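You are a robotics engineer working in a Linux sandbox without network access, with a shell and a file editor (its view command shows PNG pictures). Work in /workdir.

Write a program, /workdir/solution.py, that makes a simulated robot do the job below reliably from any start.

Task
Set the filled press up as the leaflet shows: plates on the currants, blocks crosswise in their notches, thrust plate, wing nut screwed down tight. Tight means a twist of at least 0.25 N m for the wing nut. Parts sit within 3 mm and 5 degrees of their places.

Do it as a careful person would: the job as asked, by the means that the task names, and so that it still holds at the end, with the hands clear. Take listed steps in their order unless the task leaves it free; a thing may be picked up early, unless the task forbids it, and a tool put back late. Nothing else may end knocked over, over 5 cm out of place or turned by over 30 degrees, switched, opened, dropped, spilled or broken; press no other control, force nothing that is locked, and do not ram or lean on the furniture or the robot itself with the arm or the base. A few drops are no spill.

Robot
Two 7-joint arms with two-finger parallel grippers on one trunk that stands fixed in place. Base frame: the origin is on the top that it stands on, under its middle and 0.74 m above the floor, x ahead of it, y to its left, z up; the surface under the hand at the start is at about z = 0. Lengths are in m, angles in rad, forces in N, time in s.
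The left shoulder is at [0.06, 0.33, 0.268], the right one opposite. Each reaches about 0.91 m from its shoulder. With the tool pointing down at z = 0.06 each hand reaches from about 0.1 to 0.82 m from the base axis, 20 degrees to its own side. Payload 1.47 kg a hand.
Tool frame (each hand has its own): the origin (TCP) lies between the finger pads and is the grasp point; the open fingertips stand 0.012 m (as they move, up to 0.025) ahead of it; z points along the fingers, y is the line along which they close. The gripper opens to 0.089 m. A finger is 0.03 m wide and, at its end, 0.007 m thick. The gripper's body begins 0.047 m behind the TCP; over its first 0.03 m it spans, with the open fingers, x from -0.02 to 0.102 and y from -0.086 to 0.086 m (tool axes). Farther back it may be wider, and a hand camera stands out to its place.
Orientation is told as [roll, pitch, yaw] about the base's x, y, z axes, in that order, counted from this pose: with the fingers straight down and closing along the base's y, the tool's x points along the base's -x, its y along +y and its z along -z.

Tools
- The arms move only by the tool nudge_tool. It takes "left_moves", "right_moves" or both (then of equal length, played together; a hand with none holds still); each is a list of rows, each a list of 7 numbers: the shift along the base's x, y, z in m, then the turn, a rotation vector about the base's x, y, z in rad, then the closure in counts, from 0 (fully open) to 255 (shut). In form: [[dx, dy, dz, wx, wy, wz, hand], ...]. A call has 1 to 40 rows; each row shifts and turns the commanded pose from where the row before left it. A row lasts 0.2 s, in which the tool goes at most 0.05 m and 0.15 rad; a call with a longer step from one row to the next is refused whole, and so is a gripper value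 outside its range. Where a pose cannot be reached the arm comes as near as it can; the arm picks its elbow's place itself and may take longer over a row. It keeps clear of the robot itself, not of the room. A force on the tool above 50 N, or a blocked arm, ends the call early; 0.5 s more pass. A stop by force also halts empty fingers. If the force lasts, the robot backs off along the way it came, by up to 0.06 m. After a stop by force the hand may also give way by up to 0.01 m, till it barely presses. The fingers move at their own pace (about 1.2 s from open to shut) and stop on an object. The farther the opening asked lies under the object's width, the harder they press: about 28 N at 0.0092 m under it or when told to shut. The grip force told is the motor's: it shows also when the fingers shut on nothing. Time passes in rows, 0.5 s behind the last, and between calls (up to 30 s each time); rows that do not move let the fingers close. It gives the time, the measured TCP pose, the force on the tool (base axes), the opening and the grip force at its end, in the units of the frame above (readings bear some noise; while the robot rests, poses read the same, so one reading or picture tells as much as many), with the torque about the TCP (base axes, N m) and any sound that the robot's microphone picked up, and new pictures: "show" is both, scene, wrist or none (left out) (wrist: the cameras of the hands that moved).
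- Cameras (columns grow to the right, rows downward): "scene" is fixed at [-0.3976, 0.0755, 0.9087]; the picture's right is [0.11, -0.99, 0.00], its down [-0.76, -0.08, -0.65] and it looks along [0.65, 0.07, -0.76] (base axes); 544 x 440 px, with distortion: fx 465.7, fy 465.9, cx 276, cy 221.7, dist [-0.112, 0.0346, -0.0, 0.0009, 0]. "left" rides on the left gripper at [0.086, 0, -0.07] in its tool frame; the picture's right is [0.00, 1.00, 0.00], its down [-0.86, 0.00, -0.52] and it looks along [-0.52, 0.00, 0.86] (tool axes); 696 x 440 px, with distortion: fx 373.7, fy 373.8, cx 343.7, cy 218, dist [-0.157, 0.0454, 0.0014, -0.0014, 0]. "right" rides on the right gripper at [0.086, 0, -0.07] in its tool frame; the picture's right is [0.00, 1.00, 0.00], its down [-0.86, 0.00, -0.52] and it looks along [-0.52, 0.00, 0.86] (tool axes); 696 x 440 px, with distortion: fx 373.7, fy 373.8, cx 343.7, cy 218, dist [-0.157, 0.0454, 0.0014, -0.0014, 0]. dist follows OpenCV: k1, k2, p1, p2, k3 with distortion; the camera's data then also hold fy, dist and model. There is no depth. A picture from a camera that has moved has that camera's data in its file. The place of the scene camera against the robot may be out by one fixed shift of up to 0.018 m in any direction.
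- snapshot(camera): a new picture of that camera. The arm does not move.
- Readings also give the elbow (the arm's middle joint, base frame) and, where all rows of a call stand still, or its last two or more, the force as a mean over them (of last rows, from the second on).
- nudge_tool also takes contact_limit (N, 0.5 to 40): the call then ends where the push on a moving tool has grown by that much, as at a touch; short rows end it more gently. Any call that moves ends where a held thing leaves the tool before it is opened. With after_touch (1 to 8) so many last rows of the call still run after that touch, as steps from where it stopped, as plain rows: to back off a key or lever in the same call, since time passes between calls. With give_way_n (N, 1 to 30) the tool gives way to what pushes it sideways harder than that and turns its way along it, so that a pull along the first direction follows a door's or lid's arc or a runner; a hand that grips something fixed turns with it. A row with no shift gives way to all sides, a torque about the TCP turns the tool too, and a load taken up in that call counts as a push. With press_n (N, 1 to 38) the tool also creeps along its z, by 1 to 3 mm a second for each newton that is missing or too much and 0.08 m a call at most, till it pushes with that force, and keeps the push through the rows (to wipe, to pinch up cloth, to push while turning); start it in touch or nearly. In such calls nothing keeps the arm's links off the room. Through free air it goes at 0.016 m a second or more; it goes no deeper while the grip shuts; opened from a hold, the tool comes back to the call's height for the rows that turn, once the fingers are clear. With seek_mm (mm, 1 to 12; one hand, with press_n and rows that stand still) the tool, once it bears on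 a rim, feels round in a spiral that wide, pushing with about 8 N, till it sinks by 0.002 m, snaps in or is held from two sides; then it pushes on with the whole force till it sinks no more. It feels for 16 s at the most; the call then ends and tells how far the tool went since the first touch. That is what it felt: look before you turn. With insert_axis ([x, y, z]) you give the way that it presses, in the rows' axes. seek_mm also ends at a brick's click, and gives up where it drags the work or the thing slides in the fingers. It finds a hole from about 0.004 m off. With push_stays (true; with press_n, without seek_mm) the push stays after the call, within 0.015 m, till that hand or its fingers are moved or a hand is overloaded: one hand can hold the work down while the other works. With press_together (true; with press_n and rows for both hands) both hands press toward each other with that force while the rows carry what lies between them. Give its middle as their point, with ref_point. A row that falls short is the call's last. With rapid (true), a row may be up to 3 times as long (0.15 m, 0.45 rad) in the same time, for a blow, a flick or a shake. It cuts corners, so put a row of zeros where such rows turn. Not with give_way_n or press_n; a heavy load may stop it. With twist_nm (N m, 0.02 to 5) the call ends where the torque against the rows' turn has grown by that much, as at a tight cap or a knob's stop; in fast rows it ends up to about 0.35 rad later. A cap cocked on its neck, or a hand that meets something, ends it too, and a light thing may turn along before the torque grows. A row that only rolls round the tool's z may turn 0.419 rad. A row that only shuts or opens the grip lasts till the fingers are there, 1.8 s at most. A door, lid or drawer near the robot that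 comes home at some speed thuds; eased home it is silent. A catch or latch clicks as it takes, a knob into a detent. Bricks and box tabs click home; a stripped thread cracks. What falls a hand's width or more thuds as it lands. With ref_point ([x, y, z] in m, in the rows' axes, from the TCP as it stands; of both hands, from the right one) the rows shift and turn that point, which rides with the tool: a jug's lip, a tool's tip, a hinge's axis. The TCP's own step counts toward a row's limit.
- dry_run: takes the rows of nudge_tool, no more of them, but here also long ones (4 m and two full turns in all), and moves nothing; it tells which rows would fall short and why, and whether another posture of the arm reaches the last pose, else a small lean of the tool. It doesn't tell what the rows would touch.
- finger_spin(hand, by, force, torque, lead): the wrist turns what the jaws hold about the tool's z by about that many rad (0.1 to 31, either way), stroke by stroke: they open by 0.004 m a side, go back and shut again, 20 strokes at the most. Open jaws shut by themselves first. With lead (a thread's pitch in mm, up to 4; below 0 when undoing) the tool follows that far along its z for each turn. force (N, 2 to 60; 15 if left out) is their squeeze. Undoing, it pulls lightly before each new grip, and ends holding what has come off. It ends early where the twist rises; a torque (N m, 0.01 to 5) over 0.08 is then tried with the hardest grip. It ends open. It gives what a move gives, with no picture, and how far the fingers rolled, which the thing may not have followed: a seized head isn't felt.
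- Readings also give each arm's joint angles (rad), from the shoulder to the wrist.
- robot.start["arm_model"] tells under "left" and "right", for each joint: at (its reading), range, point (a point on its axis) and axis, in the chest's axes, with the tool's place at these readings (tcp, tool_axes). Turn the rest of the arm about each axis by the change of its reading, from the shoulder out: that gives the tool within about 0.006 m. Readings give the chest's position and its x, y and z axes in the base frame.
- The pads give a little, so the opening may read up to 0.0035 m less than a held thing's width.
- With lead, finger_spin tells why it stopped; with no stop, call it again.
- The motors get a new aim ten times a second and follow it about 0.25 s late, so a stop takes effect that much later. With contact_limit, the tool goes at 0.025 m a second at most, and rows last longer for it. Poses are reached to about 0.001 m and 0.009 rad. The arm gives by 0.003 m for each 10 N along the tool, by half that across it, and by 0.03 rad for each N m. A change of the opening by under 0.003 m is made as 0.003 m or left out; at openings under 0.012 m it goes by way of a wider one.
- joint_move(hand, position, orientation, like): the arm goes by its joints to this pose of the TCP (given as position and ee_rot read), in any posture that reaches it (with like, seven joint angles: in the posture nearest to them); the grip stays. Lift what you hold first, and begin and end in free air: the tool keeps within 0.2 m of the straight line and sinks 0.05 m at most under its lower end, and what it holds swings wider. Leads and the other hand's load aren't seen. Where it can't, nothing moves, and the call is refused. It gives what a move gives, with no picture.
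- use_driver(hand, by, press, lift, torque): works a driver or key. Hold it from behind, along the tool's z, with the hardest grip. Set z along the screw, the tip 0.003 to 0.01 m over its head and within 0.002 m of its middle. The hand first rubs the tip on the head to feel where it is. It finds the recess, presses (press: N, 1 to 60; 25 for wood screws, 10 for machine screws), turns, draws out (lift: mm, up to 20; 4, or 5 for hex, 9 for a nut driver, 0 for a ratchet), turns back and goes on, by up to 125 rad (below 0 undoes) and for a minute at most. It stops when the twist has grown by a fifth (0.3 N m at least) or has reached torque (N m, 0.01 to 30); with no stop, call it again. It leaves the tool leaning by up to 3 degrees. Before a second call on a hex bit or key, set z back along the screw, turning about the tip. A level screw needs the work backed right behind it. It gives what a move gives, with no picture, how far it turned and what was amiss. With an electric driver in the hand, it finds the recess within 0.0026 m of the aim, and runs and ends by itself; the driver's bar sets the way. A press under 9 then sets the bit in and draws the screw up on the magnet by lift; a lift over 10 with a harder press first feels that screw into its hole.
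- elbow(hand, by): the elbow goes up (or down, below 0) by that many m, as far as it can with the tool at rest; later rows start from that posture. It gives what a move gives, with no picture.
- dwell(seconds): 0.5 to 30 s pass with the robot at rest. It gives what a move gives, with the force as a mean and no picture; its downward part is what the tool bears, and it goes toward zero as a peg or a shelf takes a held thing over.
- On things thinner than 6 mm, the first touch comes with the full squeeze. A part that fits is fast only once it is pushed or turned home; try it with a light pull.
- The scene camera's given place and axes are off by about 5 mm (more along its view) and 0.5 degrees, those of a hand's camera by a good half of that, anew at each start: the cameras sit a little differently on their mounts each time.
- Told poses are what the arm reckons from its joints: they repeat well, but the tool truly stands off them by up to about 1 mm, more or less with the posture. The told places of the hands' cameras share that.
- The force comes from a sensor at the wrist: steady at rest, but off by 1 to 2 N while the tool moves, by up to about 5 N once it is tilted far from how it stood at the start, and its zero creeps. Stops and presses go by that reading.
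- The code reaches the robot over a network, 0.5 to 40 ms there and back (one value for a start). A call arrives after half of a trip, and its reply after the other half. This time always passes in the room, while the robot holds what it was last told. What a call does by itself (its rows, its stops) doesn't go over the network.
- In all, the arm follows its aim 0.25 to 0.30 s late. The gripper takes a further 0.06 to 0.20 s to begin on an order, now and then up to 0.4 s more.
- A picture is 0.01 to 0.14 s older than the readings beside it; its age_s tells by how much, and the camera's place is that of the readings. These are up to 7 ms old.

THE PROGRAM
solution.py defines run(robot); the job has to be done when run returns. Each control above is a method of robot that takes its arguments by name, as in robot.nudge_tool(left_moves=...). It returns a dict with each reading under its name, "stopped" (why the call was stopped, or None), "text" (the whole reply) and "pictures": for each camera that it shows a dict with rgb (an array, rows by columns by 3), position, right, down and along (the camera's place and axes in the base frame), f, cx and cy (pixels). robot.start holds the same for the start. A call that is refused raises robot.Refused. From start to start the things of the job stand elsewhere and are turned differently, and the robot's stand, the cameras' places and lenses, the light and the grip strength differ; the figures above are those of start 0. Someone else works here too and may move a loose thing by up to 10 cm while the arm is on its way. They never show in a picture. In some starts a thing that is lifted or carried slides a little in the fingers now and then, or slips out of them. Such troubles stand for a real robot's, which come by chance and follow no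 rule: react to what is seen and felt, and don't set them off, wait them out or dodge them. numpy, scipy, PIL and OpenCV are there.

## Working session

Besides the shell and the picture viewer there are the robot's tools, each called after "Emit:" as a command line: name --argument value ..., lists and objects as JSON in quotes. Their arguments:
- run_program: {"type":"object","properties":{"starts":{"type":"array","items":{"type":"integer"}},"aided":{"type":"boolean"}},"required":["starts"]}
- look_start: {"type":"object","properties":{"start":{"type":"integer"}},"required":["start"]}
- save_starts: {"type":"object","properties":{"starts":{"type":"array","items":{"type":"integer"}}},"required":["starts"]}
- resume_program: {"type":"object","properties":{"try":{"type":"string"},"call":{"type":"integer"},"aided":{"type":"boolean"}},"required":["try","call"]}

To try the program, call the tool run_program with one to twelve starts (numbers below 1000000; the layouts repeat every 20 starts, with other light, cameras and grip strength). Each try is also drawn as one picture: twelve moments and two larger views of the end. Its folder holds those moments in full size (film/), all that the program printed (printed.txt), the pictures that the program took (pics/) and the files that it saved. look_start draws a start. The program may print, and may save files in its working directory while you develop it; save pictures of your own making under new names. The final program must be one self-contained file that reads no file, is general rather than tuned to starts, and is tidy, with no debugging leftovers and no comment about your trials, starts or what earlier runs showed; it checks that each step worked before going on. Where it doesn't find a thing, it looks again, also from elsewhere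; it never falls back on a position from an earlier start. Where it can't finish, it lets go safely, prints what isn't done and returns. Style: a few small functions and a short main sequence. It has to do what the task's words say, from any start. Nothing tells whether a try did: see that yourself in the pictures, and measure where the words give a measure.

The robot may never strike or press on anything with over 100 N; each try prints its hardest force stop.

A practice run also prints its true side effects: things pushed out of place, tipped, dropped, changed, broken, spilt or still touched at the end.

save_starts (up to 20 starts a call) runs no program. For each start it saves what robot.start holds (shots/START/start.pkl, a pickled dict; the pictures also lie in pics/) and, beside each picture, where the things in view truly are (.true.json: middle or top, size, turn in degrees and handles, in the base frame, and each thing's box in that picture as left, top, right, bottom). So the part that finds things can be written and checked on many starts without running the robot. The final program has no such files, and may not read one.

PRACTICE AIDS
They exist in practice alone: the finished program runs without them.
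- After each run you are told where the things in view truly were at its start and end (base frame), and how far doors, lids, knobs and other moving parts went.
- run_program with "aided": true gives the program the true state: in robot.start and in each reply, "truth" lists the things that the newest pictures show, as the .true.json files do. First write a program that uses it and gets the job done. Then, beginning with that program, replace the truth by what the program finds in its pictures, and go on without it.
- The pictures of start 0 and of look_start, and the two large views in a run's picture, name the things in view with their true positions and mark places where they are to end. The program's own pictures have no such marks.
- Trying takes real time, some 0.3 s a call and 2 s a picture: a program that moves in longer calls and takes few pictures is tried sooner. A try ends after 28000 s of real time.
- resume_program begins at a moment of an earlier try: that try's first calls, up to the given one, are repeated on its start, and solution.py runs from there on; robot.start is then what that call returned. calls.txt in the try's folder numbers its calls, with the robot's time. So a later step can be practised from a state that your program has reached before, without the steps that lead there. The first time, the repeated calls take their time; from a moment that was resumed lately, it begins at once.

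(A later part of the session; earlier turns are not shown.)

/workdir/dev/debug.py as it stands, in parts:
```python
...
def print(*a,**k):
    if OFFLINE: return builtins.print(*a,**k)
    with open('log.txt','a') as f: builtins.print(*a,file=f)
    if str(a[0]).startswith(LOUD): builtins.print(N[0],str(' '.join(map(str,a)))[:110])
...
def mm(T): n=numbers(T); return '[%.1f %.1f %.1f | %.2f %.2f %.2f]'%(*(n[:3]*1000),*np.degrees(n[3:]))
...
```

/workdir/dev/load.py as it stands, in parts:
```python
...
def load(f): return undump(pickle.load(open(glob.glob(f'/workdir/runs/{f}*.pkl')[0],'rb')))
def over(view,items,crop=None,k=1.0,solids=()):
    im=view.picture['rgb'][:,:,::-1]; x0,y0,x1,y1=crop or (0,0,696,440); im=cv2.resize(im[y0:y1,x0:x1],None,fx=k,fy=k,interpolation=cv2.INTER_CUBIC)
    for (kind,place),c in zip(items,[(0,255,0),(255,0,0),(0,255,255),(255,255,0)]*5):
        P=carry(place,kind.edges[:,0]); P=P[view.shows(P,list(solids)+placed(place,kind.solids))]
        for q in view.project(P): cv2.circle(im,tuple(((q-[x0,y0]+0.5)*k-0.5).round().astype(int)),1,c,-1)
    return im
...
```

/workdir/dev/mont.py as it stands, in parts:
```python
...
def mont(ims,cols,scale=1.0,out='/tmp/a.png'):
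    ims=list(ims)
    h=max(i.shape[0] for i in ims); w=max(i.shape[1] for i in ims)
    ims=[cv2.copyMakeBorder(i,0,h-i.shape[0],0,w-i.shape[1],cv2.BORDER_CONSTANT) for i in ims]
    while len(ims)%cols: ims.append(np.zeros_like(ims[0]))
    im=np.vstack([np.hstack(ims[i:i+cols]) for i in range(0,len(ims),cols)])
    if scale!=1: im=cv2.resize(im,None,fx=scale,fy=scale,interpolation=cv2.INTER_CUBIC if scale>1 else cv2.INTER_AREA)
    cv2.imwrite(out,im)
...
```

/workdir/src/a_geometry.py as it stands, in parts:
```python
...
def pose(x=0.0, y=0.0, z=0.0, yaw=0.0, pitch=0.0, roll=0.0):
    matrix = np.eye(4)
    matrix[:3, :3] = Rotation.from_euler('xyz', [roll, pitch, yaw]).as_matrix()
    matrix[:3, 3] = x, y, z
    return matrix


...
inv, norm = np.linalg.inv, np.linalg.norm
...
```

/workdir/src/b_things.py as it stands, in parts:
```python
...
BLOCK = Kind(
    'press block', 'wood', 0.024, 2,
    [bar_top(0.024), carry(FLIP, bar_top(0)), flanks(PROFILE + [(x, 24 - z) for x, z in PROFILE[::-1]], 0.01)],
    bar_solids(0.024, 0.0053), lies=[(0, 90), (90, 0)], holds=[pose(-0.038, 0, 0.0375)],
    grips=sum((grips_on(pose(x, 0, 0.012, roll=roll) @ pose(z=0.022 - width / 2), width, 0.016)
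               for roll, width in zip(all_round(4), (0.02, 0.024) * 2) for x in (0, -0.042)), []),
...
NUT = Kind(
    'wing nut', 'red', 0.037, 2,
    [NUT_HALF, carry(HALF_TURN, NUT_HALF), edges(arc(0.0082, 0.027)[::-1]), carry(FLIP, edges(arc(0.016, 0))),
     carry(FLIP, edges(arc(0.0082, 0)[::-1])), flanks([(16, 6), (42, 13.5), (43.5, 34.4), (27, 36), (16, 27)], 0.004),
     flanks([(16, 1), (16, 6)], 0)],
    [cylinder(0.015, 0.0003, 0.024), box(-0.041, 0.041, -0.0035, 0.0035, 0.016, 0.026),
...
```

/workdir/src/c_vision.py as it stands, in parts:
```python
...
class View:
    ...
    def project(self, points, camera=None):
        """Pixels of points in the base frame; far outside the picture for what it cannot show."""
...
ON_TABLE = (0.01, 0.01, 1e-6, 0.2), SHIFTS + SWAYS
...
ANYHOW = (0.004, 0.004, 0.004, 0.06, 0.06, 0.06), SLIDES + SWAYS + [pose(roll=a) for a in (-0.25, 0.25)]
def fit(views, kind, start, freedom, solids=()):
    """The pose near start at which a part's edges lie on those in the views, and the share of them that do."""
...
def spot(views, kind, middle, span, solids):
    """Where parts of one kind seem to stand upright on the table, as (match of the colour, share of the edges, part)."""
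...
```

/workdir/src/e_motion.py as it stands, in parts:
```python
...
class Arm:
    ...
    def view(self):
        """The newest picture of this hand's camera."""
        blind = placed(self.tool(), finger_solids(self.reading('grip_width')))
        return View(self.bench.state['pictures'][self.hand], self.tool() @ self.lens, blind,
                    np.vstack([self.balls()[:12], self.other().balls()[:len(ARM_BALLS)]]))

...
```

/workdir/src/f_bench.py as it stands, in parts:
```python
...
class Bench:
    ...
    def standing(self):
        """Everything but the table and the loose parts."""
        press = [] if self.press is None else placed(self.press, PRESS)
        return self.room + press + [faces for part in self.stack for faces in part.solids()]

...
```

```bash
cd /workdir && sed -n '/TAKE wing nut/,$p' runs/021_start17/log.txt | cut -c1-220; echo ======; cat runs/021_start16/log.txt | grep -v "drift\|held\|closed\|down" | cut -c1-220
```

```text
TAKE wing nut [298] 1 1
  seen True [679.1 -21.4 -0.0 | 178.40 0.00 0.00] was off by [-1.3 0.4 -0.0 | -0.15 0.00 0.00]
  closed False 0.032 0.032
  held [0.6 -0.0 -32.0 | -0.19 -0.90 -0.01] share 0.63
  held [0.3 0.2 -31.7 | -0.04 -1.02 0.00] share 0.60
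  held [-0.8 0.2 -31.1 | -0.31 -0.14 0.00] share 0.66
  drift 0.89 [-0.4 -0.1 0.4 | -0.07 0.00 0.00]
  down True [-0.7 0.2 -1.3 | 0.05 0.15 0.00] [ 0.9 -0.5 -2.3] [0.02 0.   0.01] [315]
  turned in False [1.3 0.5 227.1 | -150.23 0.38 0.00] [-0.04  0.01  0.05] [316]
  caught False [1.2 0.5 227.1 | -150.06 0.15 0.18] [-1.4 -2.7 -7. ] [317]
SLIP wing nut [318] [450.2 -40.3 262.8 | 30.06 -0.14 0.00]
   call 318 nudge_tool stopped: stopped in row 4 (left hand): the held thing left the tool; the commanded pose is now the measured one
Trying again: the wing nut slipped out of the fingers.
  hunted 2504 [('0.62', '[450.2 -40.9 225.3 | 30.37 -0.34 -0.65]'), ('0.60', '[450.2 -40.8 225.3 | -149.62 0.42 0.66]'), ('0.62', '[450.2 -40.8 225.3 | 30.39 -0.49 -0.60]')]
  examined ['[450.2 -40.9 225.3 | 30.37 -0.34 -0.65]']
TAKE wing nut [327] 1 1
  seen True [449.0 -41.1 226.6 | 29.94 0.48 -0.11] was off by [-1.1 0.4 1.3 | -0.42 0.83 0.53]
  closed False 0.032 0.032
  held [0.1 0.4 -30.6 | 0.24 -1.19 -0.01] share 0.72
SLIP wing nut [337] [449.7 -42.7 255.0 | 171.39 -0.62 -0.46]
   call 337 nudge_tool stopped: stopped in row 22 (left hand): the held thing left the tool; the commanded pose is now the measured one
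Trying again: the wing nut slipped out of the fingers.
  hunted 3294 [('0.45', '[450.0 -40.7 252.9 | -148.98 -3.75 178.85]'), ('0.53', '[450.0 -40.6 252.9 | -97.21 2.05 -175.42]'), ('0.49', '[450.0 -40.6 252.7 | -89.12 2.22 -175.81]')]
  examined []
  hunted 1952 [('0.57', '[449.7 -40.7 225.9 | 143.67 -0.04 0.31]'), ('0.58', '[449.7 -40.7 225.9 | -36.34 -0.00 -0.40]'), ('0.58', '[449.7 -40.7 225.9 | -36.27 0.03 -0.34]')]
  examined ['[449.7 -40.7 225.9 | -36.34 -0.00 -0.40]']
TAKE wing nut [355] 1 1
  seen True [450.2 -41.3 226.5 | -36.32 0.04 -0.20] was off by [0.7 -0.1 0.5 | 0.02 0.05 0.20]
  closed False 0.032 0.032
  held [0.3 0.2 -31.3 | 0.14 -0.33 -0.00] share 0.72
SLIP wing nut [365] [451.0 -40.5 259.2 | -152.44 0.36 0.11]
   call 365 nudge_tool stopped: stopped in row 11 (left hand): the held thing left the tool; the commanded pose is now the measured one
Trying again: the wing nut slipped out of the fingers.
  hunted 3076 [('0.46', '[449.9 -40.7 253.1 | -46.07 0.76 179.98]'), ('0.43', '[450.0 -40.7 252.7 | 3.38 -0.00 175.29]'), ('0.42', '[450.0 -40.7 252.9 | 12.59 -1.11 175.83]')]
  examined []
  hunted 1781 [('0.61', '[449.7 -40.8 226.2 | -178.63 -0.16 0.33]'), ('0.61', '[449.8 -40.8 226.2 | 1.35 0.13 -0.40]'), ('0.61', '[449.8 -40.8 226.2 | -178.61 -0.15 0.32]')]
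  examined ['[449.7 -40.8 226.2 | -178.63 -0.16 0.33]']
TAKE wing nut [383] 1 1
  seen True [451.2 -40.9 226.6 | -178.54 1.22 -0.04] was off by [-1.4 0.2 0.4 | 0.09 1.38 -0.37]
  closed False 0.032 0.032
  held [1.6 0.0 -31.0 | 0.12 -2.40 -0.01] share 0.74
SLIP wing nut [393] [450.2 -41.7 260.6 | -149.84 0.00 0.34]
   call 393 nudge_tool stopped: stopped in row 6 (left hand): the held thing left the tool; the commanded pose is now the measured one
Trying again: the wing nut slipped out of the fingers.
  hunted 2562 [('0.59', '[450.6 -41.2 226.4 | -166.64 0.76 1.38]'), ('0.59', '[450.6 -41.2 226.4 | -166.61 0.78 1.36]'), ('0.58', '[450.6 -41.2 226.4 | -166.60 0.79 1.33]')]
  examined ['[450.6 -41.2 226.4 | -166.61 0.78 1.36]']
TAKE wing nut [402] 1 1
  seen True [448.9 -41.1 226.9 | -167.52 -0.92 0.79] was off by [1.6 -0.5 0.6 | -0.87 -1.71 -0.56]
  closed False 0.032 0.032
  held [0.3 0.2 -30.7 | -0.11 -1.85 0.00] share 0.76
  held [0.5 0.2 -30.7 | -0.09 -2.18 0.01] share 0.72
  held [0.3 0.2 -30.6 | -0.07 -2.14 0.01] share 0.72
  drift 0.91 [-0.4 -0.1 0.8 | -0.02 0.00 0.00]
  down True [0.1 -0.1 -2.4 | 0.02 -0.13 -0.28] [ 0.2 -0.2 -2.4] [ 0.03 -0.01  0.01] [418]
  turned in False [0.9 0.2 226.4 | -150.09 0.15 -0.28] [0.01 0.04 0.04] [419]
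  caught False [1.0 0.2 226.5 | -150.33 0.38 -0.11] [-2.2 -2.6 -7.2] [420]
SLIP wing nut [421] [451.4 -40.6 262.9 | 29.85 0.15 -0.40]
   call 421 nudge_tool stopped: stopped in row 4 (left hand): the held thing left the tool; the commanded pose is now the measured one
Trying again: the wing nut slipped out of the fingers.
  hunted 2558 [('0.51', '[449.9 -40.5 252.4 | -101.40 -0.16 179.80]'), ('0.53', '[449.9 -40.5 252.4 | 69.02 0.31 179.33]'), ('0.38', '[449.9 -40.5 252.4 | 158.90 -1.66 -179.94]')]
  examined ['[449.9 -40.5 252.4 | 47.18 0.30 -179.78]']
TAKE wing nut [430] 1 0
BRING left wing nut tipped [449.9 -40.5 252.4 | 47.18 0.30 -179.78] [430]
  seen True [449.8 -40.4 251.1 | 47.19 1.13 179.96] was off by [0.0 -0.1 1.3 | -0.01 -0.83 -0.26]
  closed False 0.0314 0.032
  held [0.8 0.3 -9.7 | -180.00 4.51 -180.00] share 0.52
   call 441 joint_move stopped: stopped (left hand): the force on the tool passed its limit at 73 N (the readings are from after the stop); the commanded pose is now the measured one
Trying again: the left arm was stopped on its way.
SLIP wing nut [442] [450.7 -39.1 307.5 | -132.42 3.30 -178.91]
   call 442 nudge_tool stopped: stopped in row 4 (left hand): the held thing left the tool; the commanded pose is now the measured one
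Trying again: the wing nut slipped out of the fingers.
  hunted 2425 [('0.44', '[449.8 -40.7 252.1 | 133.96 -3.30 179.82]'), ('0.43', '[449.8 -40.6 252.1 | -37.64 4.04 -178.06]'), ('0.40', '[449.8 -40.6 252.2 | 161.43 -1.61 177.95]')]
  examined []
  hunted 1705 [('0.62', '[449.8 -40.5 225.4 | -146.73 -0.16 -0.13]'), ('0.63', '[449.8 -40.5 225.4 | 33.22 0.19 0.04]'), ('0.64', '[449.8 -40.5 225.4 | 33.18 0.15 0.10]')]
  examined ['[449.8 -40.5 225.4 | 33.18 0.15 0.10]']
TAKE wing nut [460] 1 1
  seen True [449.2 -41.2 226.6 | 32.65 -0.12 -0.23] was off by [-0.9 -0.3 1.2 | -0.53 -0.27 -0.34]
  closed False 0.032 0.032
  held [0.1 0.2 -31.0 | 0.02 -0.09 0.00] share 0.81
SLIP wing nut [470] [449.2 -41.2 286.6 | 32.80 -0.38 -0.63]
   call 470 nudge_tool stopped: stopped in row 5 (left hand): the held thing left the tool; the commanded pose is now the measured one
Trying again: the wing nut slipped out of the fingers.
  hunted 1743 [('0.62', '[450.0 -40.6 225.3 | 33.11 -0.09 -0.14]'), ('0.62', '[450.0 -40.6 225.3 | -146.87 0.08 0.11]'), ('0.65', '[450.0 -40.6 225.3 | 33.11 -0.01 -0.08]')]
  examined ['[450.0 -40.6 225.3 | 33.11 -0.01 -0.08]']
TAKE wing nut [479] 1 1
  seen True [448.5 -41.4 226.4 | 32.83 1.13 -0.28] was off by [-1.7 0.1 1.1 | -0.28 1.15 -0.20]
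  closed False 0.032 0.032
  held [0.5 0.3 -30.9 | 0.02 -1.37 -0.00] share 0.78
SLIP wing nut [489] [448.9 -42.3 253.8 | 171.41 -0.56 -0.69]
   call 489 nudge_tool stopped: stopped in row 22 (left hand): the held thing left the tool; the commanded pose is now the measured one
Trying again: the wing nut slipped out of the fingers.
  hunted 3343 [('0.54', '[449.7 -40.6 226.1 | 144.87 -0.30 0.19]'), ('0.54', '[449.7 -40.6 226.1 | -35.22 0.34 -0.20]'), ('0.55', '[449.6 -40.6 226.1 | 144.85 -0.45 0.18]')]
  examined ['[449.6 -40.6 226.1 | -35.12 0.47 -0.12]']
TAKE wing nut [498] 1 1
  seen True [450.9 -41.5 227.0 | -35.41 -0.75 -0.23] was off by [1.6 -0.0 0.9 | -0.29 -1.22 -0.11]
  closed False 0.032 0.032
  held [2.1 0.4 -30.9 | -0.07 -0.97 -0.01] share 0.69
SLIP wing nut [508] [450.2 -39.3 259.2 | -150.25 0.01 -0.07]
   call 508 nudge_tool stopped: stopped in row 11 (left hand): the held thing left the tool; the commanded pose is now the measured one
Trying again: the wing nut slipped out of the fingers.
  hunted 2929 [('0.56', '[450.1 -41.1 226.2 | 6.37 -0.15 -0.94]'), ('0.56', '[450.0 -40.7 253.0 | -97.28 2.21 -175.09]'), ('0.54', '[450.0 -40.6 253.0 | -91.91 2.56 -175.25]')]
  examined ['[450.1 -41.1 226.2 | 6.37 -0.15 -0.94]']
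TAKE wing nut [517] 1 1
  seen True [449.4 -40.7 226.9 | 5.96 -0.08 -0.22] was off by [-0.7 0.4 0.7 | -0.42 0.09 0.72]
  closed False 0.032 0.032
  held [-1.0 0.3 -30.2 | -0.29 -0.43 -0.01] share 0.75
  held [-0.7 0.4 -30.4 | -0.34 -0.72 -0.02] share 0.52
  held [-0.4 0.3 -30.6 | -0.40 -1.00 -0.03] share 0.65
  drift 0.87 [-0.4 -0.2 0.8 | -0.06 0.00 0.00]
  down True [-0.0 0.2 -2.5 | 0.23 0.21 0.14] [-0.2  0.2 -2.4] [-0.03 -0.04  0.02] [533]
  turned in False [0.8 0.1 226.4 | -150.21 0.21 0.14] [-0.1  -0.04  0.05] [534]
  caught True [0.9 0.1 226.4 | -150.44 0.49 0.25] [-5.3  1.3 -2.3] [535]
  drift 0.87 [0.2 0.0 0.7 | -0.01 0.00 0.00]
  lies [1.0 0.8 226.2 | -150.11 0.76 -0.53] share 0.90 [449.1 -41.3 226.2 | 29.83 0.76 -0.53]
  nut [1.7 0.9 227.4 | 29.73 -1.31 0.14] 0.93 [541]
   call 612 nudge_tool stopped: stopped in row 9 (left hand): the torque grew by the amount asked; the commanded pose is now the measured one
  twist 0.02 0.64 7 [620]
  nut [-0.3 0.8 216.1 | 161.90 0.07 0.91] 0.88 [623]
The press is set up and the wing nut is tight.
======
furniture 0.64568865 1.2002338
wall 0.8041039 [223.0 432.5 0.0 | -44.00 0.00 0.00]
press 0.93 [346.8 219.3 0.0 | -134.94 0.00 0.00] mount [-2.0 -2.5 3.5 | -0.10 -0.19 -0.08]
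survey ['block', 'block', 'block', 'block', 'block', 'block', 'g nut', 'plate', 'plate', 'plate', 'plate']
TAKE pressing plate [24] 3 2
  seen True [539.4 371.9 0.0 | -109.48 0.00 0.00] was off by [-0.1 0.2 0.0 | -0.14 0.00 0.00]
  lies [-0.1 32.2 124.5 | 0.34 0.54 0.13] share 0.87 [369.7 196.6 124.5 | -134.60 0.54 0.13]
TAKE pressing plate [45] 2 1
  seen True [269.6 450.1 0.0 | 130.07 0.00 0.00] was off by [0.4 -0.2 0.0 | 0.06 0.00 0.00]
  lies [-0.3 -31.5 123.6 | -179.98 0.22 0.46] share 0.91 [324.7 241.7 123.6 | 45.07 0.22 0.46]
TAKE press block [67] 6 2
  seen True [331.7 -48.5 -0.0 | 177.33 0.00 0.00] was off by [-0.3 -0.2 -0.0 | 0.24 0.00 0.00]
  lies [32.3 0.1 145.6 | -89.80 0.25 -0.21] share 0.82 [324.0 196.4 145.6 | 135.25 0.25 -0.21]
TAKE press block [89] 5 1
  seen True [189.2 -75.9 0.0 | 77.16 0.00 0.00] was off by [3.5 6.7 0.0 | 0.01 0.00 0.00]
  lies [-32.5 0.1 146.0 | -89.88 0.68 -0.02] share 0.88 [369.8 242.2 146.0 | 135.17 0.68 -0.02]
TAKE press block [111] 4 0
BRING left press block  [248.9 124.8 0.0 | 80.94 0.00 0.00] [111]
  seen True [249.2 122.2 0.0 | 80.01 0.00 0.00] was off by [-2.5 -0.7 0.0 | -0.93 0.00 0.00]
  put aside [277.1 -41.8 -0.3 | 120.21 0.30 0.06] 0.91
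TAKE press block [135] 4 1
  seen False [277.4 -41.5 -0.3 | 120.02 0.30 0.06] was off by [0.2 -0.4 0.0 | -0.19 0.00 -0.00]
Trying again: the press block is no longer where it was.
  hunted 15239 [('0.79', '[89.3 -168.5 0.5 | 101.24 1.36 1.25]'), ('0.79', '[89.4 -168.5 0.5 | -78.72 -1.40 -1.25]'), ('0.78', '[89.4 -168.4 0.5 | 101.28 1.38 1.26]')]
  examined ['[95.6 -172.0 -0.0 | 99.79 0.00 0.00]', '[184.1 349.2 0.0 | 82.62 0.00 0.00]', '[107.1 189.3 -0.0 | 162.52 0.00 0.00]', '[276.8 -41.2 -0.3 | 120.09 0.30 0.06]']
TAKE press block [147] 4 1
  seen True [277.4 -41.7 -0.3 | 120.07 0.30 0.06] was off by [-0.7 -0.2 0.0 | -0.02 0.00 0.00]
  lies [-1.5 31.8 160.9 | -0.07 0.63 -0.29] share 0.78 [370.3 197.8 160.9 | -135.01 0.63 -0.29]
TAKE press block [167] 3 0
BRING left press block  [95.6 -172.0 -0.0 | 99.79 0.00 0.00] [167]
  seen False [94.5 -170.4 -0.0 | 100.65 0.00 0.00] was off by [1.8 0.8 0.0 | 0.87 0.00 0.00]
Trying again: the press block is no longer where it was.
  hunted 7509 [('0.25', '[365.1 -383.9 6.0 | -145.89 -6.77 58.46]'), ('0.01', '[372.0 -377.8 6.8 | -113.08 11.30 109.36]'), ('-0.00', '[343.1 -346.4 40.0 | 108.80 1.54 92.27]')]
  examined ['[184.1 349.2 0.0 | 82.62 0.00 0.00]', '[107.1 189.3 -0.0 | 162.52 0.00 0.00]', '[88.9 -167.7 -0.0 | 99.84 0.00 0.00]']
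TAKE press block [176] 3 0
BRING left press block  [88.9 -167.7 -0.0 | 99.84 0.00 0.00] [176]
  seen True [89.3 -168.3 -0.0 | 99.84 0.00 0.00] was off by [-0.6 -0.3 0.0 | 0.01 0.00 0.00]
SLIP press block [186] [158.6 -141.0 34.9 | 131.08 -4.74 -0.16]
Trying again: the press block slipped out of the fingers.
   REFUSED joint_move it found no way there; nothing moved
   REFUSED joint_move it found no way there; nothing moved
  hunted 1698 [('-0.00', '[235.9 131.6 148.8 | 163.14 61.97 -142.11]'), ('0.00', '[355.7 -326.8 12.4 | 162.54 -11.76 14.24]'), ('0.00', '[240.1 124.8 138.4 | -93.45 0.20 0.72]')]
  examined ['[184.1 349.2 0.0 | 82.62 0.00 0.00]', '[107.1 189.3 -0.0 | 162.52 0.00 0.00]', '[132.2 -150.3 -0.0 | 117.37 0.00 0.00]']
TAKE press block [203] 3 1
  seen True [132.3 -150.6 -0.0 | 117.32 0.00 0.00] was off by [-0.3 0.1 -0.0 | -0.05 0.00 0.00]
SLIP press block [213] [135.2 -149.9 35.1 | 117.46 0.06 8.59]
Trying again: the press block slipped out of the fingers.
  hunted 1536 [('0.20', '[143.8 -161.1 32.8 | 114.52 1.05 76.42]'), ('0.29', '[154.7 -158.8 20.6 | 116.47 4.86 -3.33]'), ('0.28', '[154.8 -158.8 20.7 | 116.47 4.85 -3.36]')]
  examined ['[184.1 349.2 0.0 | 82.62 0.00 0.00]', '[107.1 189.3 -0.0 | 162.52 0.00 0.00]', '[133.1 -147.2 -0.0 | 114.15 0.00 0.00]']
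TAKE press block [224] 3 1
  seen True [133.6 -147.6 -0.0 | 114.17 0.00 0.00] was off by [-0.6 -0.3 0.0 | 0.02 0.00 0.00]
  lies [-0.6 -32.1 160.2 | -0.25 0.71 -0.06] share 0.90 [324.4 242.3 160.2 | -135.19 0.71 -0.06]
TAKE press block [246] 2 0
BRING right press block  [107.1 189.3 -0.0 | 162.52 0.00 0.00] [246]
  seen False [109.6 192.4 -0.0 | 162.14 0.00 0.00] was off by [-1.5 -3.7 -0.0 | -0.38 0.00 0.00]
Trying again: the press block is no longer where it was.
  hunted 7313 [('0.34', '[285.3 199.4 138.3 | -49.67 9.95 79.66]'), ('0.34', '[277.6 190.5 123.5 | -45.35 14.65 -10.02]'), ('0.29', '[287.6 195.6 115.3 | 133.57 -2.88 -0.47]')]
  examined ['[184.5 348.5 0.0 | 82.59 0.00 0.00]', '[107.1 190.0 -0.0 | 162.40 0.00 0.00]']
TAKE press block [268] 2 0
BRING left press block  [184.5 348.5 0.0 | 82.59 0.00 0.00] [268]
  seen True [184.2 349.5 0.0 | 82.51 0.00 0.00] was off by [1.0 0.4 0.0 | -0.07 0.00 0.00]
SLIP press block [284] [350.3 437.5 75.7 | -77.89 7.71 9.64]
Trying again: the press block slipped out of the fingers.
  hunted 2982 [('-0.02', '[173.5 224.5 25.8 | 133.37 -6.80 75.07]'), ('0.00', '[112.3 187.7 0.6 | 164.86 0.91 89.43]'), ('0.00', '[118.1 208.4 1.0 | -12.31 -2.90 61.87]')]
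  examined ['[107.1 190.0 -0.0 | 162.40 0.00 0.00]', '[355.1 431.8 -0.0 | -66.60 0.00 0.00]']
TAKE press block [293] 2 1
  seen True [355.1 431.5 -0.0 | -66.64 0.00 0.00] was off by [0.3 -0.1 -0.0 | -0.04 0.00 0.00]
  lies [-32.5 0.8 174.1 | -89.54 0.81 0.11] share 0.86 [370.3 241.7 174.1 | 135.52 0.81 0.11]
TAKE press block [314] 1 0
BRING right press block  [107.1 190.0 -0.0 | 162.40 0.00 0.00] [314]
  seen True [111.8 191.8 -0.0 | 162.26 0.00 0.00] was off by [-3.9 -3.2 -0.0 | -0.14 0.00 0.00]
  put aside [349.9 -49.9 -3.1 | -60.08 0.88 -0.69] 0.87
TAKE press block [336] 1 1
  seen True [345.5 -47.0 0.6 | -60.10 -0.52 0.27] was off by [-4.8 -2.4 3.6 | -0.03 -1.40 0.96]
SLIP press block [350] [344.7 -42.5 113.3 | 119.64 -0.31 -0.57]
Trying again: the press block slipped out of the fingers.
  hunted 27460 [('0.19', '[443.7 -250.4 16.5 | -142.28 -4.90 69.55]'), ('0.33', '[450.3 -266.4 62.1 | -47.68 73.92 94.13]'), ('0.19', '[457.8 -231.0 36.5 | -14.08 31.99 109.89]')]
  examined ['[359.4 -4.9 -0.0 | -33.22 0.00 0.00]']
TAKE press block [359] 1 1
  seen True [359.1 -5.1 -0.0 | -33.20 0.00 0.00] was off by [-0.2 -0.3 0.0 | 0.02 0.00 0.00]
  lies [32.2 0.8 174.4 | -89.90 0.84 -0.51] share 0.87 [324.6 195.9 174.4 | 135.15 0.84 -0.51]
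TAKE thrust plate [393] 1 1
  seen True [567.0 576.9 0.0 | -1.42 0.00 0.00] was off by [-3.7 -6.7 0.0 | -0.73 0.00 0.00]
  lies [-0.6 -0.2 198.7 | -119.46 2.25 0.68] share 0.82 [347.1 219.8 198.7 | 105.60 2.25 0.68]
  hunted 902 [('0.20', '[337.2 138.6 74.6 | -48.18 22.83 104.76]'), ('0.25', '[335.8 114.3 33.4 | 33.04 15.47 15.85]'), ('0.24', '[354.4 110.2 73.3 | -45.04 -31.50 28.37]')]
  examined []
  hunted 1295 [('0.29', '[295.8 89.1 60.4 | 116.26 32.18 14.21]'), ('0.21', '[330.0 101.0 75.1 | -53.65 -23.81 164.36]'), ('0.25', '[277.5 112.3 75.3 | 141.59 -1.56 113.81]')]
  examined []
  hunted 711 [('0.33', '[365.7 107.9 75.9 | 147.81 41.46 155.82]'), ('0.30', '[290.7 120.8 48.2 | 6.92 17.52 12.81]'), ('0.00', '[294.6 132.1 41.9 | 169.96 -5.35 -14.67]')]
  examined []
  hunted 3307 [('0.74', '[674.1 436.6 25.7 | -94.00 -4.36 177.39]'), ('0.74', '[674.2 437.1 25.4 | 68.62 6.06 -178.29]'), ('0.74', '[674.1 437.0 25.5 | -81.15 -4.55 176.42]')]
  examined ['[674.2 437.1 25.4 | 68.62 6.06 -178.29]']
TAKE wing nut [455] 1 0
BRING left wing nut tipped [674.2 437.1 25.4 | 68.62 6.06 -178.29] [455]
  seen True [673.5 435.4 26.3 | 68.58 4.96 -179.68] was off by [-1.9 0.0 -0.7 | 0.00 1.11 -1.38]
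Trying again: the wing nut was not between the fingers.
  put aside [417.8 484.9 27.6 | 49.70 1.79 139.12] 0.36
  hunted 1752 [('0.64', '[433.2 471.4 25.2 | 25.96 -0.11 175.24]'), ('0.62', '[433.3 471.4 25.2 | -142.28 -2.94 -176.34]'), ('0.61', '[433.3 471.4 25.2 | 60.42 2.78 176.31]')]
  examined ['[433.3 471.4 25.1 | -3.95 -1.39 177.01]']
TAKE wing nut [514] 1 0
BRING left wing nut tipped [433.3 471.4 25.1 | -3.95 -1.39 177.01] [514]
  seen True [433.5 471.3 26.0 | -3.98 -1.93 177.65] was off by [0.2 0.2 -0.9 | 0.06 0.54 0.64]
Trying again: the wing nut was not between the fingers.
  put aside [420.0 478.8 26.6 | 61.46 -1.63 139.89] 0.09
  hunted 1124 [('0.32', '[357.4 331.4 54.3 | 154.89 -14.68 3.38]'), ('0.29', '[443.6 295.2 65.3 | -57.01 -0.44 96.03]'), ('0.31', '[437.2 299.5 68.4 | -67.28 -0.41 92.24]')]
  examined ['[434.5 468.8 -0.0 | 86.87 0.00 0.00]']
TAKE wing nut [567] 1 1
  seen True [434.7 467.9 -0.0 | 87.18 0.00 0.00] was off by [-0.9 -0.2 0.0 | 0.31 0.00 0.00]
  turned in False [0.2 0.0 225.9 | -165.29 -0.13 -0.50] [0.12 0.15 0.05] [585]
  caught True [0.2 0.1 225.9 | -165.40 -0.13 -0.50] [ 2.2 -1.  -2.1] [586]
  lies [0.6 0.2 226.4 | -164.56 -0.51 -0.28] share 0.89 [346.5 218.7 226.4 | 60.49 -0.51 -0.28]
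  nut [0.9 0.4 227.5 | 15.48 0.44 0.27] 0.87 [592]
   call 663 nudge_tool stopped: stopped in row 9 (left hand): the torque grew by the amount asked; the commanded pose is now the measured one
  twist 0.02 0.59 6 [670]
  nut [0.4 -0.0 214.8 | 144.88 1.84 0.31] 0.86 [673]
The press is set up and the wing nut is tight.
```

```bash
cd /workdir && ls runs/021_start16/*.pkl runs/021_start17/*.pkl | xargs -n1 basename | tr '\n' ' '; cat /tmp/t5.py; cat dev/mont.py
```

```text
0024_survey.pkl 0028_hover.pkl 0034_held.pkl 0036_held.pkl 0038_held.pkl 0045_placed.pkl 0049_hover.pkl 0055_held.pkl 0058_held.pkl 0060_held.pkl 0067_placed.pkl 0071_hover.pkl 0077_held.pkl 0080_held.pkl 0082_held.pkl 0089_placed.pkl 0093_hover.pkl 0099_held.pkl 0102_held.pkl 0104_held.pkl 0111_placed.pkl 0115_hover.pkl 0121_held.pkl 0130_held.pkl 0138_hover.pkl 0138_trouble.pkl 0147_examine.pkl 0150_hover.pkl 0156_held.pkl 0158_held.pkl 0160_held.pkl 0167_placed.pkl 0170_hover.pkl 0170_trouble.pkl 0176_examine.pkl 0179_hover.pkl 0185_held.pkl 0186_trouble.pkl 0203_examine.pkl 0207_hover.pkl 0213_trouble.pkl 0224_examine.pkl 0228_hover.pkl 0234_held.pkl 0237_held.pkl 0239_held.pkl 0246_placed.pkl 0253_hover.pkl 0253_trouble.pkl 0268_examine.pkl 0274_hover.pkl 0280_held.pkl 0284_trouble.pkl 0293_examine.pkl 0297_hover.pkl 0303_held.pkl 0305_held.pkl 0307_held.pkl 0314_placed.pkl 0322_hover.pkl 0328_held.pkl 0331_held.pkl 0343_hover.pkl 0349_held.pkl 0350_trouble.pkl 0359_examine.pkl 0362_hover.pkl 0368_held.pkl 0384_held.pkl 0386_held.pkl 0393_placed.pkl 0397_hover.pkl 0403_held.pkl 0406_held.pkl 0408_held.pkl 0416_placed.pkl 0425_examine.pkl 0434_examine.pkl 0443_examine.pkl 0455_examine.pkl 0459_hover.pkl 0465_held.pkl 0483_held.pkl 0487_held.pkl 0487_meet.pkl 0494_trouble.pkl 0500_held.pkl 0514_examine.pkl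 0517_hover.pkl 0523_held.pkl 0536_held.pkl 0540_held.pkl 0540_meet.pkl 0547_trouble.pkl 0553_held.pkl 0567_examine.pkl 0570_hover.pkl 0576_held.pkl 0579_held.pkl 0581_held.pkl 0591_placed.pkl 0592_nut.pkl 0673_nut.pkl 0022_survey.pkl 0026_hover.pkl 0032_held.pkl 0034_held.pkl 0036_held.pkl 0043_placed.pkl 0050_hover.pkl 0056_held.pkl 0059_held.pkl 0071_hover.pkl 0077_held.pkl 0079_held.pkl 0081_held.pkl 0088_placed.pkl 0092_hover.pkl 0098_held.pkl 0100_held.pkl 0102_held.pkl 0109_placed.pkl 0113_hover.pkl 0119_held.pkl 0121_held.pkl 0123_held.pkl 0130_placed.pkl 0134_hover.pkl 0140_held.pkl 0142_held.pkl 0144_held.pkl 0151_placed.pkl 0155_hover.pkl 0161_held.pkl 0163_held.pkl 0165_held.pkl 0172_placed.pkl 0176_hover.pkl 0182_held.pkl 0185_held.pkl 0193_hover.pkl 0199_held.pkl 0201_held.pkl 0203_held.pkl 0210_placed.pkl 0214_hover.pkl 0220_held.pkl 0225_held.pkl 0233_hover.pkl 0239_held.pkl 0242_held.pkl 0244_held.pkl 0251_placed.pkl 0254_hover.pkl 0260_held.pkl 0272_held.pkl 0280_hover.pkl 0286_held.pkl 0288_held.pkl 0290_held.pkl 0298_placed.pkl 0302_hover.pkl 0308_held.pkl 0310_held.pkl 0312_held.pkl 0318_trouble.pkl 0327_examine.pkl 0330_hover.pkl 0336_held.pkl 0337_trouble.pkl 0346_examine.pkl 0355_examine.pkl 0358_hover.pkl 0364_held.pkl 0365_trouble.pkl 0374_examine.pkl 0383_examine.pkl 0386_hover.pkl 0392_held.pkl 0393_trouble.pkl 0402_examine.pkl 0405_hover.pkl 0411_held.pkl 0413_held.pkl 0415_held.pkl 0421_trouble.pkl 0430_examine.pkl 0433_hover.pkl 0439_held.pkl 0441_trouble.pkl 0442_trouble.pkl 0451_examine.pkl 0460_examine.pkl 0463_hover.pkl 0469_held.pkl 0470_trouble.pkl 0479_examine.pkl 0482_hover.pkl 0488_held.pkl 0489_trouble.pkl 0498_examine.pkl 0501_hover.pkl 0507_held.pkl 0508_trouble.pkl 0517_examine.pkl 0520_hover.pkl 0526_held.pkl 0528_held.pkl 0530_held.pkl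 0540_placed.pkl 0541_nut.pkl 0623_nut.pkl exec(open('/workdir/dev/load.py').read())
import warnings; warnings.simplefilter('ignore')
F=sorted(glob.glob('/workdir/runs/020_start*/*_drop.pkl'))
LOG=[]; print=lambda *a,**k:LOG.append(a); P=builtins.print
MID={PLATE:[0,0.003,0.016],BLOCK:[0,0,0.012],THRUST:[0,0,0.009],NUT:[0,0,0.018]}
for f in F:
    if sys.argv[1:] and not any(a in f for a in sys.argv[1:]): continue
    b=undump(pickle.load(open(f,'rb'))); k,point,at,seen=b.state['drop']; kind=KINDS[k]
    T=np.array(list({tuple(np.round(t['centre'],3)) for s in seen for t in s if t['name']==kind.name})).reshape(-1,3)
    known=[carry(p.place,MID[kind]) for p in b.loose+b.stack if p.kind is kind]
    new=[t for t in T if all(norm(t-q)>0.013 for q in known)]
    t=time.time(); LOG.clear(); b.notice(b.views,fallen=Part(kind,pose(*point),False))
    mine=[p for p in b.loose if p.kind is kind]
    err=[min([round(norm(carry(p.place,MID[kind])-t)*1000) for p in mine]+[999]) for t in new]
    false=[mm(p.place) for p in mine if min([norm(carry(p.place,MID[kind])-t) for t in list(T)+known]+[1])>0.01]
    P(f.split('start')[1][:-9],kind.name,[((t*1000).round().astype(int).tolist(),round(norm(t[:2]-point[:2])*1000)) for t in new],'err',err,'false',false,'t%.0f'%(time.time()-t),[x[0] for x in LOG[-1][2]],LOG[-1][2][0][1][-22:] if LOG[-1][2] else '',flush=True)
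import sys,pickle,cv2,numpy as np
def mont(ims,cols,scale=1.0,out='/tmp/a.png'):
    ims=list(ims)
    h=max(i.shape[0] for i in ims); w=max(i.shape[1] for i in ims)
    ims=[cv2.copyMakeBorder(i,0,h-i.shape[0],0,w-i.shape[1],cv2.BORDER_CONSTANT) for i in ims]
    while len(ims)%cols: ims.append(np.zeros_like(ims[0]))
    im=np.vstack([np.hstack(ims[i:i+cols]) for i in range(0,len(ims),cols)])
    if scale!=1: im=cv2.resize(im,None,fx=scale,fy=scale,interpolation=cv2.INTER_CUBIC if scale>1 else cv2.INTER_AREA)
    cv2.imwrite(out,im)
def pic(f):
    o=pickle.load(open(f,'rb'))
    return list(o['pictures'].values())[0] if 'pictures' in o else o
if __name__=='__main__':
    cols=int(sys.argv[1]); sc=float(sys.argv[2])
    mont([cv2.imread(f) if f.endswith('png') else pic(f)['rgb'][:,:,::-1] for f in sys.argv[3:]],cols,sc)
```

```bash
cd /workdir && cat > /tmp/t12.py <<'E'
exec(open('/workdir/dev/load.py').read())
fs=sorted(glob.glob('/workdir/runs/021_start16/*.pkl'))
last=None
for f in fs:
    d=pickle.load(open(f,'rb')); s=[mm(t[1]) for t in d['loose'] if t[0]==3]
    if s!=last: print(f[-18:],s)
    last=s
ims=[]
for n,place in (('0138_h',pose(.2771,-.0418,-.0003,np.radians(120.2))),('0170_h',pose(.0956,-.172,0,np.radians(99.8))),('0253_h',pose(.1071,.1893,0,np.radians(162.5)))):
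    b=load('021_start16/'+n); arm=b.arms[1 if n[:4]=='0253' else 0]; v=arm.view()
    print(n,[(mm(p),round(s,2)) for p,s in [fit([v],BLOCK,place,ON_TABLE,b.standing())]],[(round(m,2),round(s,2),mm(p.place)) for m,s,p in spot([v],BLOCK,place[:3,3],0.2,b.standing())], [mm(p.place) for p in b.loose if p.kind is BLOCK])
    ims.append(over(v,[(BLOCK,place)],solids=b.standing()))
mont(ims,2,1)
E
python3 /tmp/t12.py
```

```text
16/0024_survey.pkl ['[676.7 440.3 -0.0 | 32.04 0.00 0.00]']
t16/0297_hover.pkl []
t16/0459_hover.pkl ['[673.5 435.4 26.3 | 68.58 4.96 -179.68]']
rt16/0465_held.pkl []
6/0514_examine.pkl ['[417.8 484.9 27.6 | 49.70 1.79 139.12]']
t16/0517_hover.pkl ['[433.5 471.3 26.0 | -3.98 -1.93 177.65]']
rt16/0523_held.pkl []
6/0567_examine.pkl ['[420.0 478.8 26.6 | 61.46 -1.63 139.89]']
t16/0570_hover.pkl ['[434.7 467.9 -0.0 | 87.18 0.00 0.00]']
rt16/0576_held.pkl []
16/0591_placed.pkl ['[346.5 218.7 226.4 | 60.49 -0.51 -0.28]']
art16/0592_nut.pkl []
0138_h [('[277.3 -41.4 -0.3 | 120.02 0.00 0.00]', np.float64(0.86))] [(np.float32(0.99), np.float64(0.87), '[277.4 -41.5 0.0 | 120.02 0.00 0.00]'), (np.float32(0.67), np.float64(0.87), '[277.4 -41.6 0.0 | -59.98 0.00 0.00]'), (np.float32(0.65), np.float64(0.48), '[259.7 -10.9 0.0 | 120.07 0.00 0.00]')] ['[95.6 -172.0 -0.0 | 99.79 0.00 0.00]', '[184.1 349.2 0.0 | 82.62 0.00 0.00]', '[107.1 189.3 -0.0 | 162.52 0.00 0.00]', '[277.4 -41.5 0.0 | 120.02 0.00 0.00]']
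0170_h [('[94.5 -170.4 0.0 | 100.61 0.00 0.00]', np.float64(0.05))] [(np.float32(0.98), np.float64(0.86), '[89.0 -168.2 0.0 | 99.87 0.00 0.00]'), (np.float32(0.68), np.float64(0.47), '[86.3 -152.0 0.0 | 100.00 0.00 0.00]'), (np.float32(0.64), np.float64(0.47), '[93.1 -190.9 0.0 | -80.10 0.00 0.00]')] ['[184.1 349.2 0.0 | 82.62 0.00 0.00]', '[107.1 189.3 -0.0 | 162.52 0.00 0.00]', '[89.0 -168.2 0.0 | -80.13 0.00 0.00]']
0253_h [('[109.6 192.4 -0.0 | 162.18 0.00 0.00]', np.float64(0.48))] [(np.float32(0.99), np.float64(0.5), '[113.3 191.3 -0.0 | 162.07 0.00 0.00]'), (np.float32(0.84), np.float64(0.69), '[186.1 346.9 -0.0 | 82.70 0.00 0.00]'), (np.float32(0.64), np.float64(0.34), '[182.2 321.9 -0.0 | -100.56 0.00 0.00]'), (np.float32(0.63), np.float64(0.4), '[132.2 185.5 -0.0 | 162.32 0.00 0.00]'), (np.float32(0.62), np.float64(0.38), '[93.9 197.5 -0.0 | 162.51 0.00 0.00]'), (np.float32(0.56), np.float64(0.49), '[188.3 370.1 -0.0 | 86.30 0.00 0.00]')] ['[184.1 349.2 0.0 | 82.62 0.00 0.00]', '[113.2 191.6 -0.0 | 162.64 0.00 0.00]']
```

View /tmp/a.png

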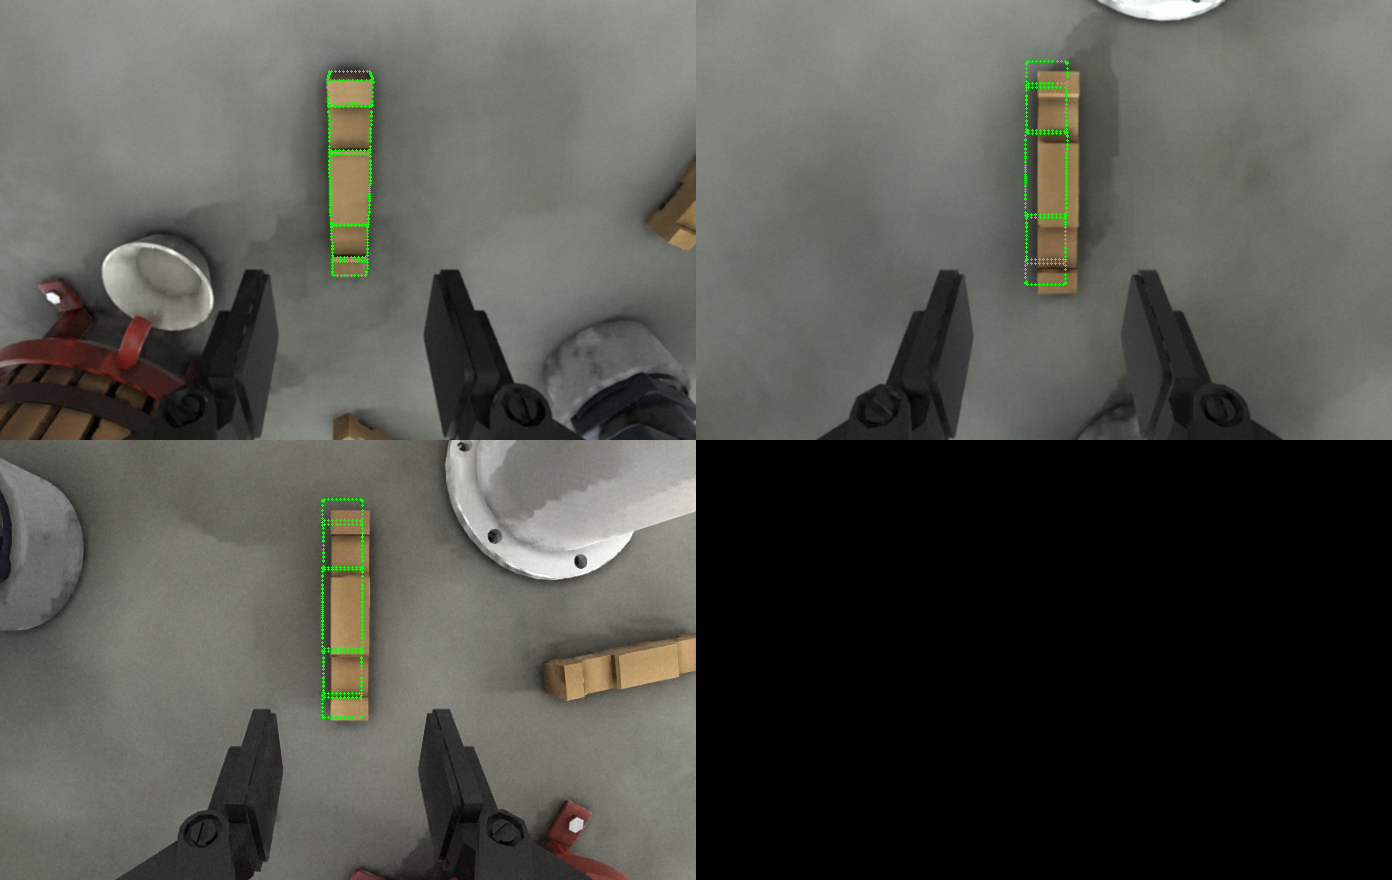

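```bash
cd /workdir && cat > /tmp/t12.py <<'E'
exec(open('/workdir/dev/load.py').read())
ims=[]
b=load('021_start16/0297'); v=b.arms[0].view(); place=pose(.6767,.4403,0,np.radians(32))
print([(mm(p),round(s,2)) for p,s in [fit([v],NUT,place,ON_TABLE,b.standing())]],norm((place-v.camera)[:3,3]))
ims.append(over(v,[(NUT,place)],solids=b.standing()))
b=load('021_start16/0455'); flip=pose(.6742,.4371,.0254,*np.radians([68.6,6.06,-178.3]))
print([(round(m,2),round(s,2),mm(p.place)) for m,s,p in spot(b.views,NUT,place[:3,3],0.3,b.standing())])
up,s=fit(b.views,NUT,place,ON_TABLE,b.standing()); print(mm(up),s, [ (mm(p),s) for p,s in [fit(b.views,NUT,place,ANYHOW,b.standing())]])
for v in b.views:
    c=v.project(place[:3,3]).astype(int); x0=int(np.clip(c[0]-87,0,696-174)); y0=int(np.clip(c[1]-70,0,330))
    ims.append(over(v,[(NUT,up),(NUT,flip)],(x0,y0,x0+174,y0+110),4))
mont(ims,2,1)
E
python3 /tmp/t12.py
```

```text
[('[676.7 440.3 0.0 | 32.00 0.00 0.00]', 0.0)] 0.35550311690128805
[(np.float32(0.86), np.float64(0.65), '[674.1 436.0 0.0 | 32.33 0.00 0.00]')]
[673.9 435.9 -0.0 | 32.19 0.00 0.00] 0.6714285714285714 [('[672.7 438.1 -1.8 | 33.84 1.86 1.66]', np.float64(0.7214285714285714))]
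```

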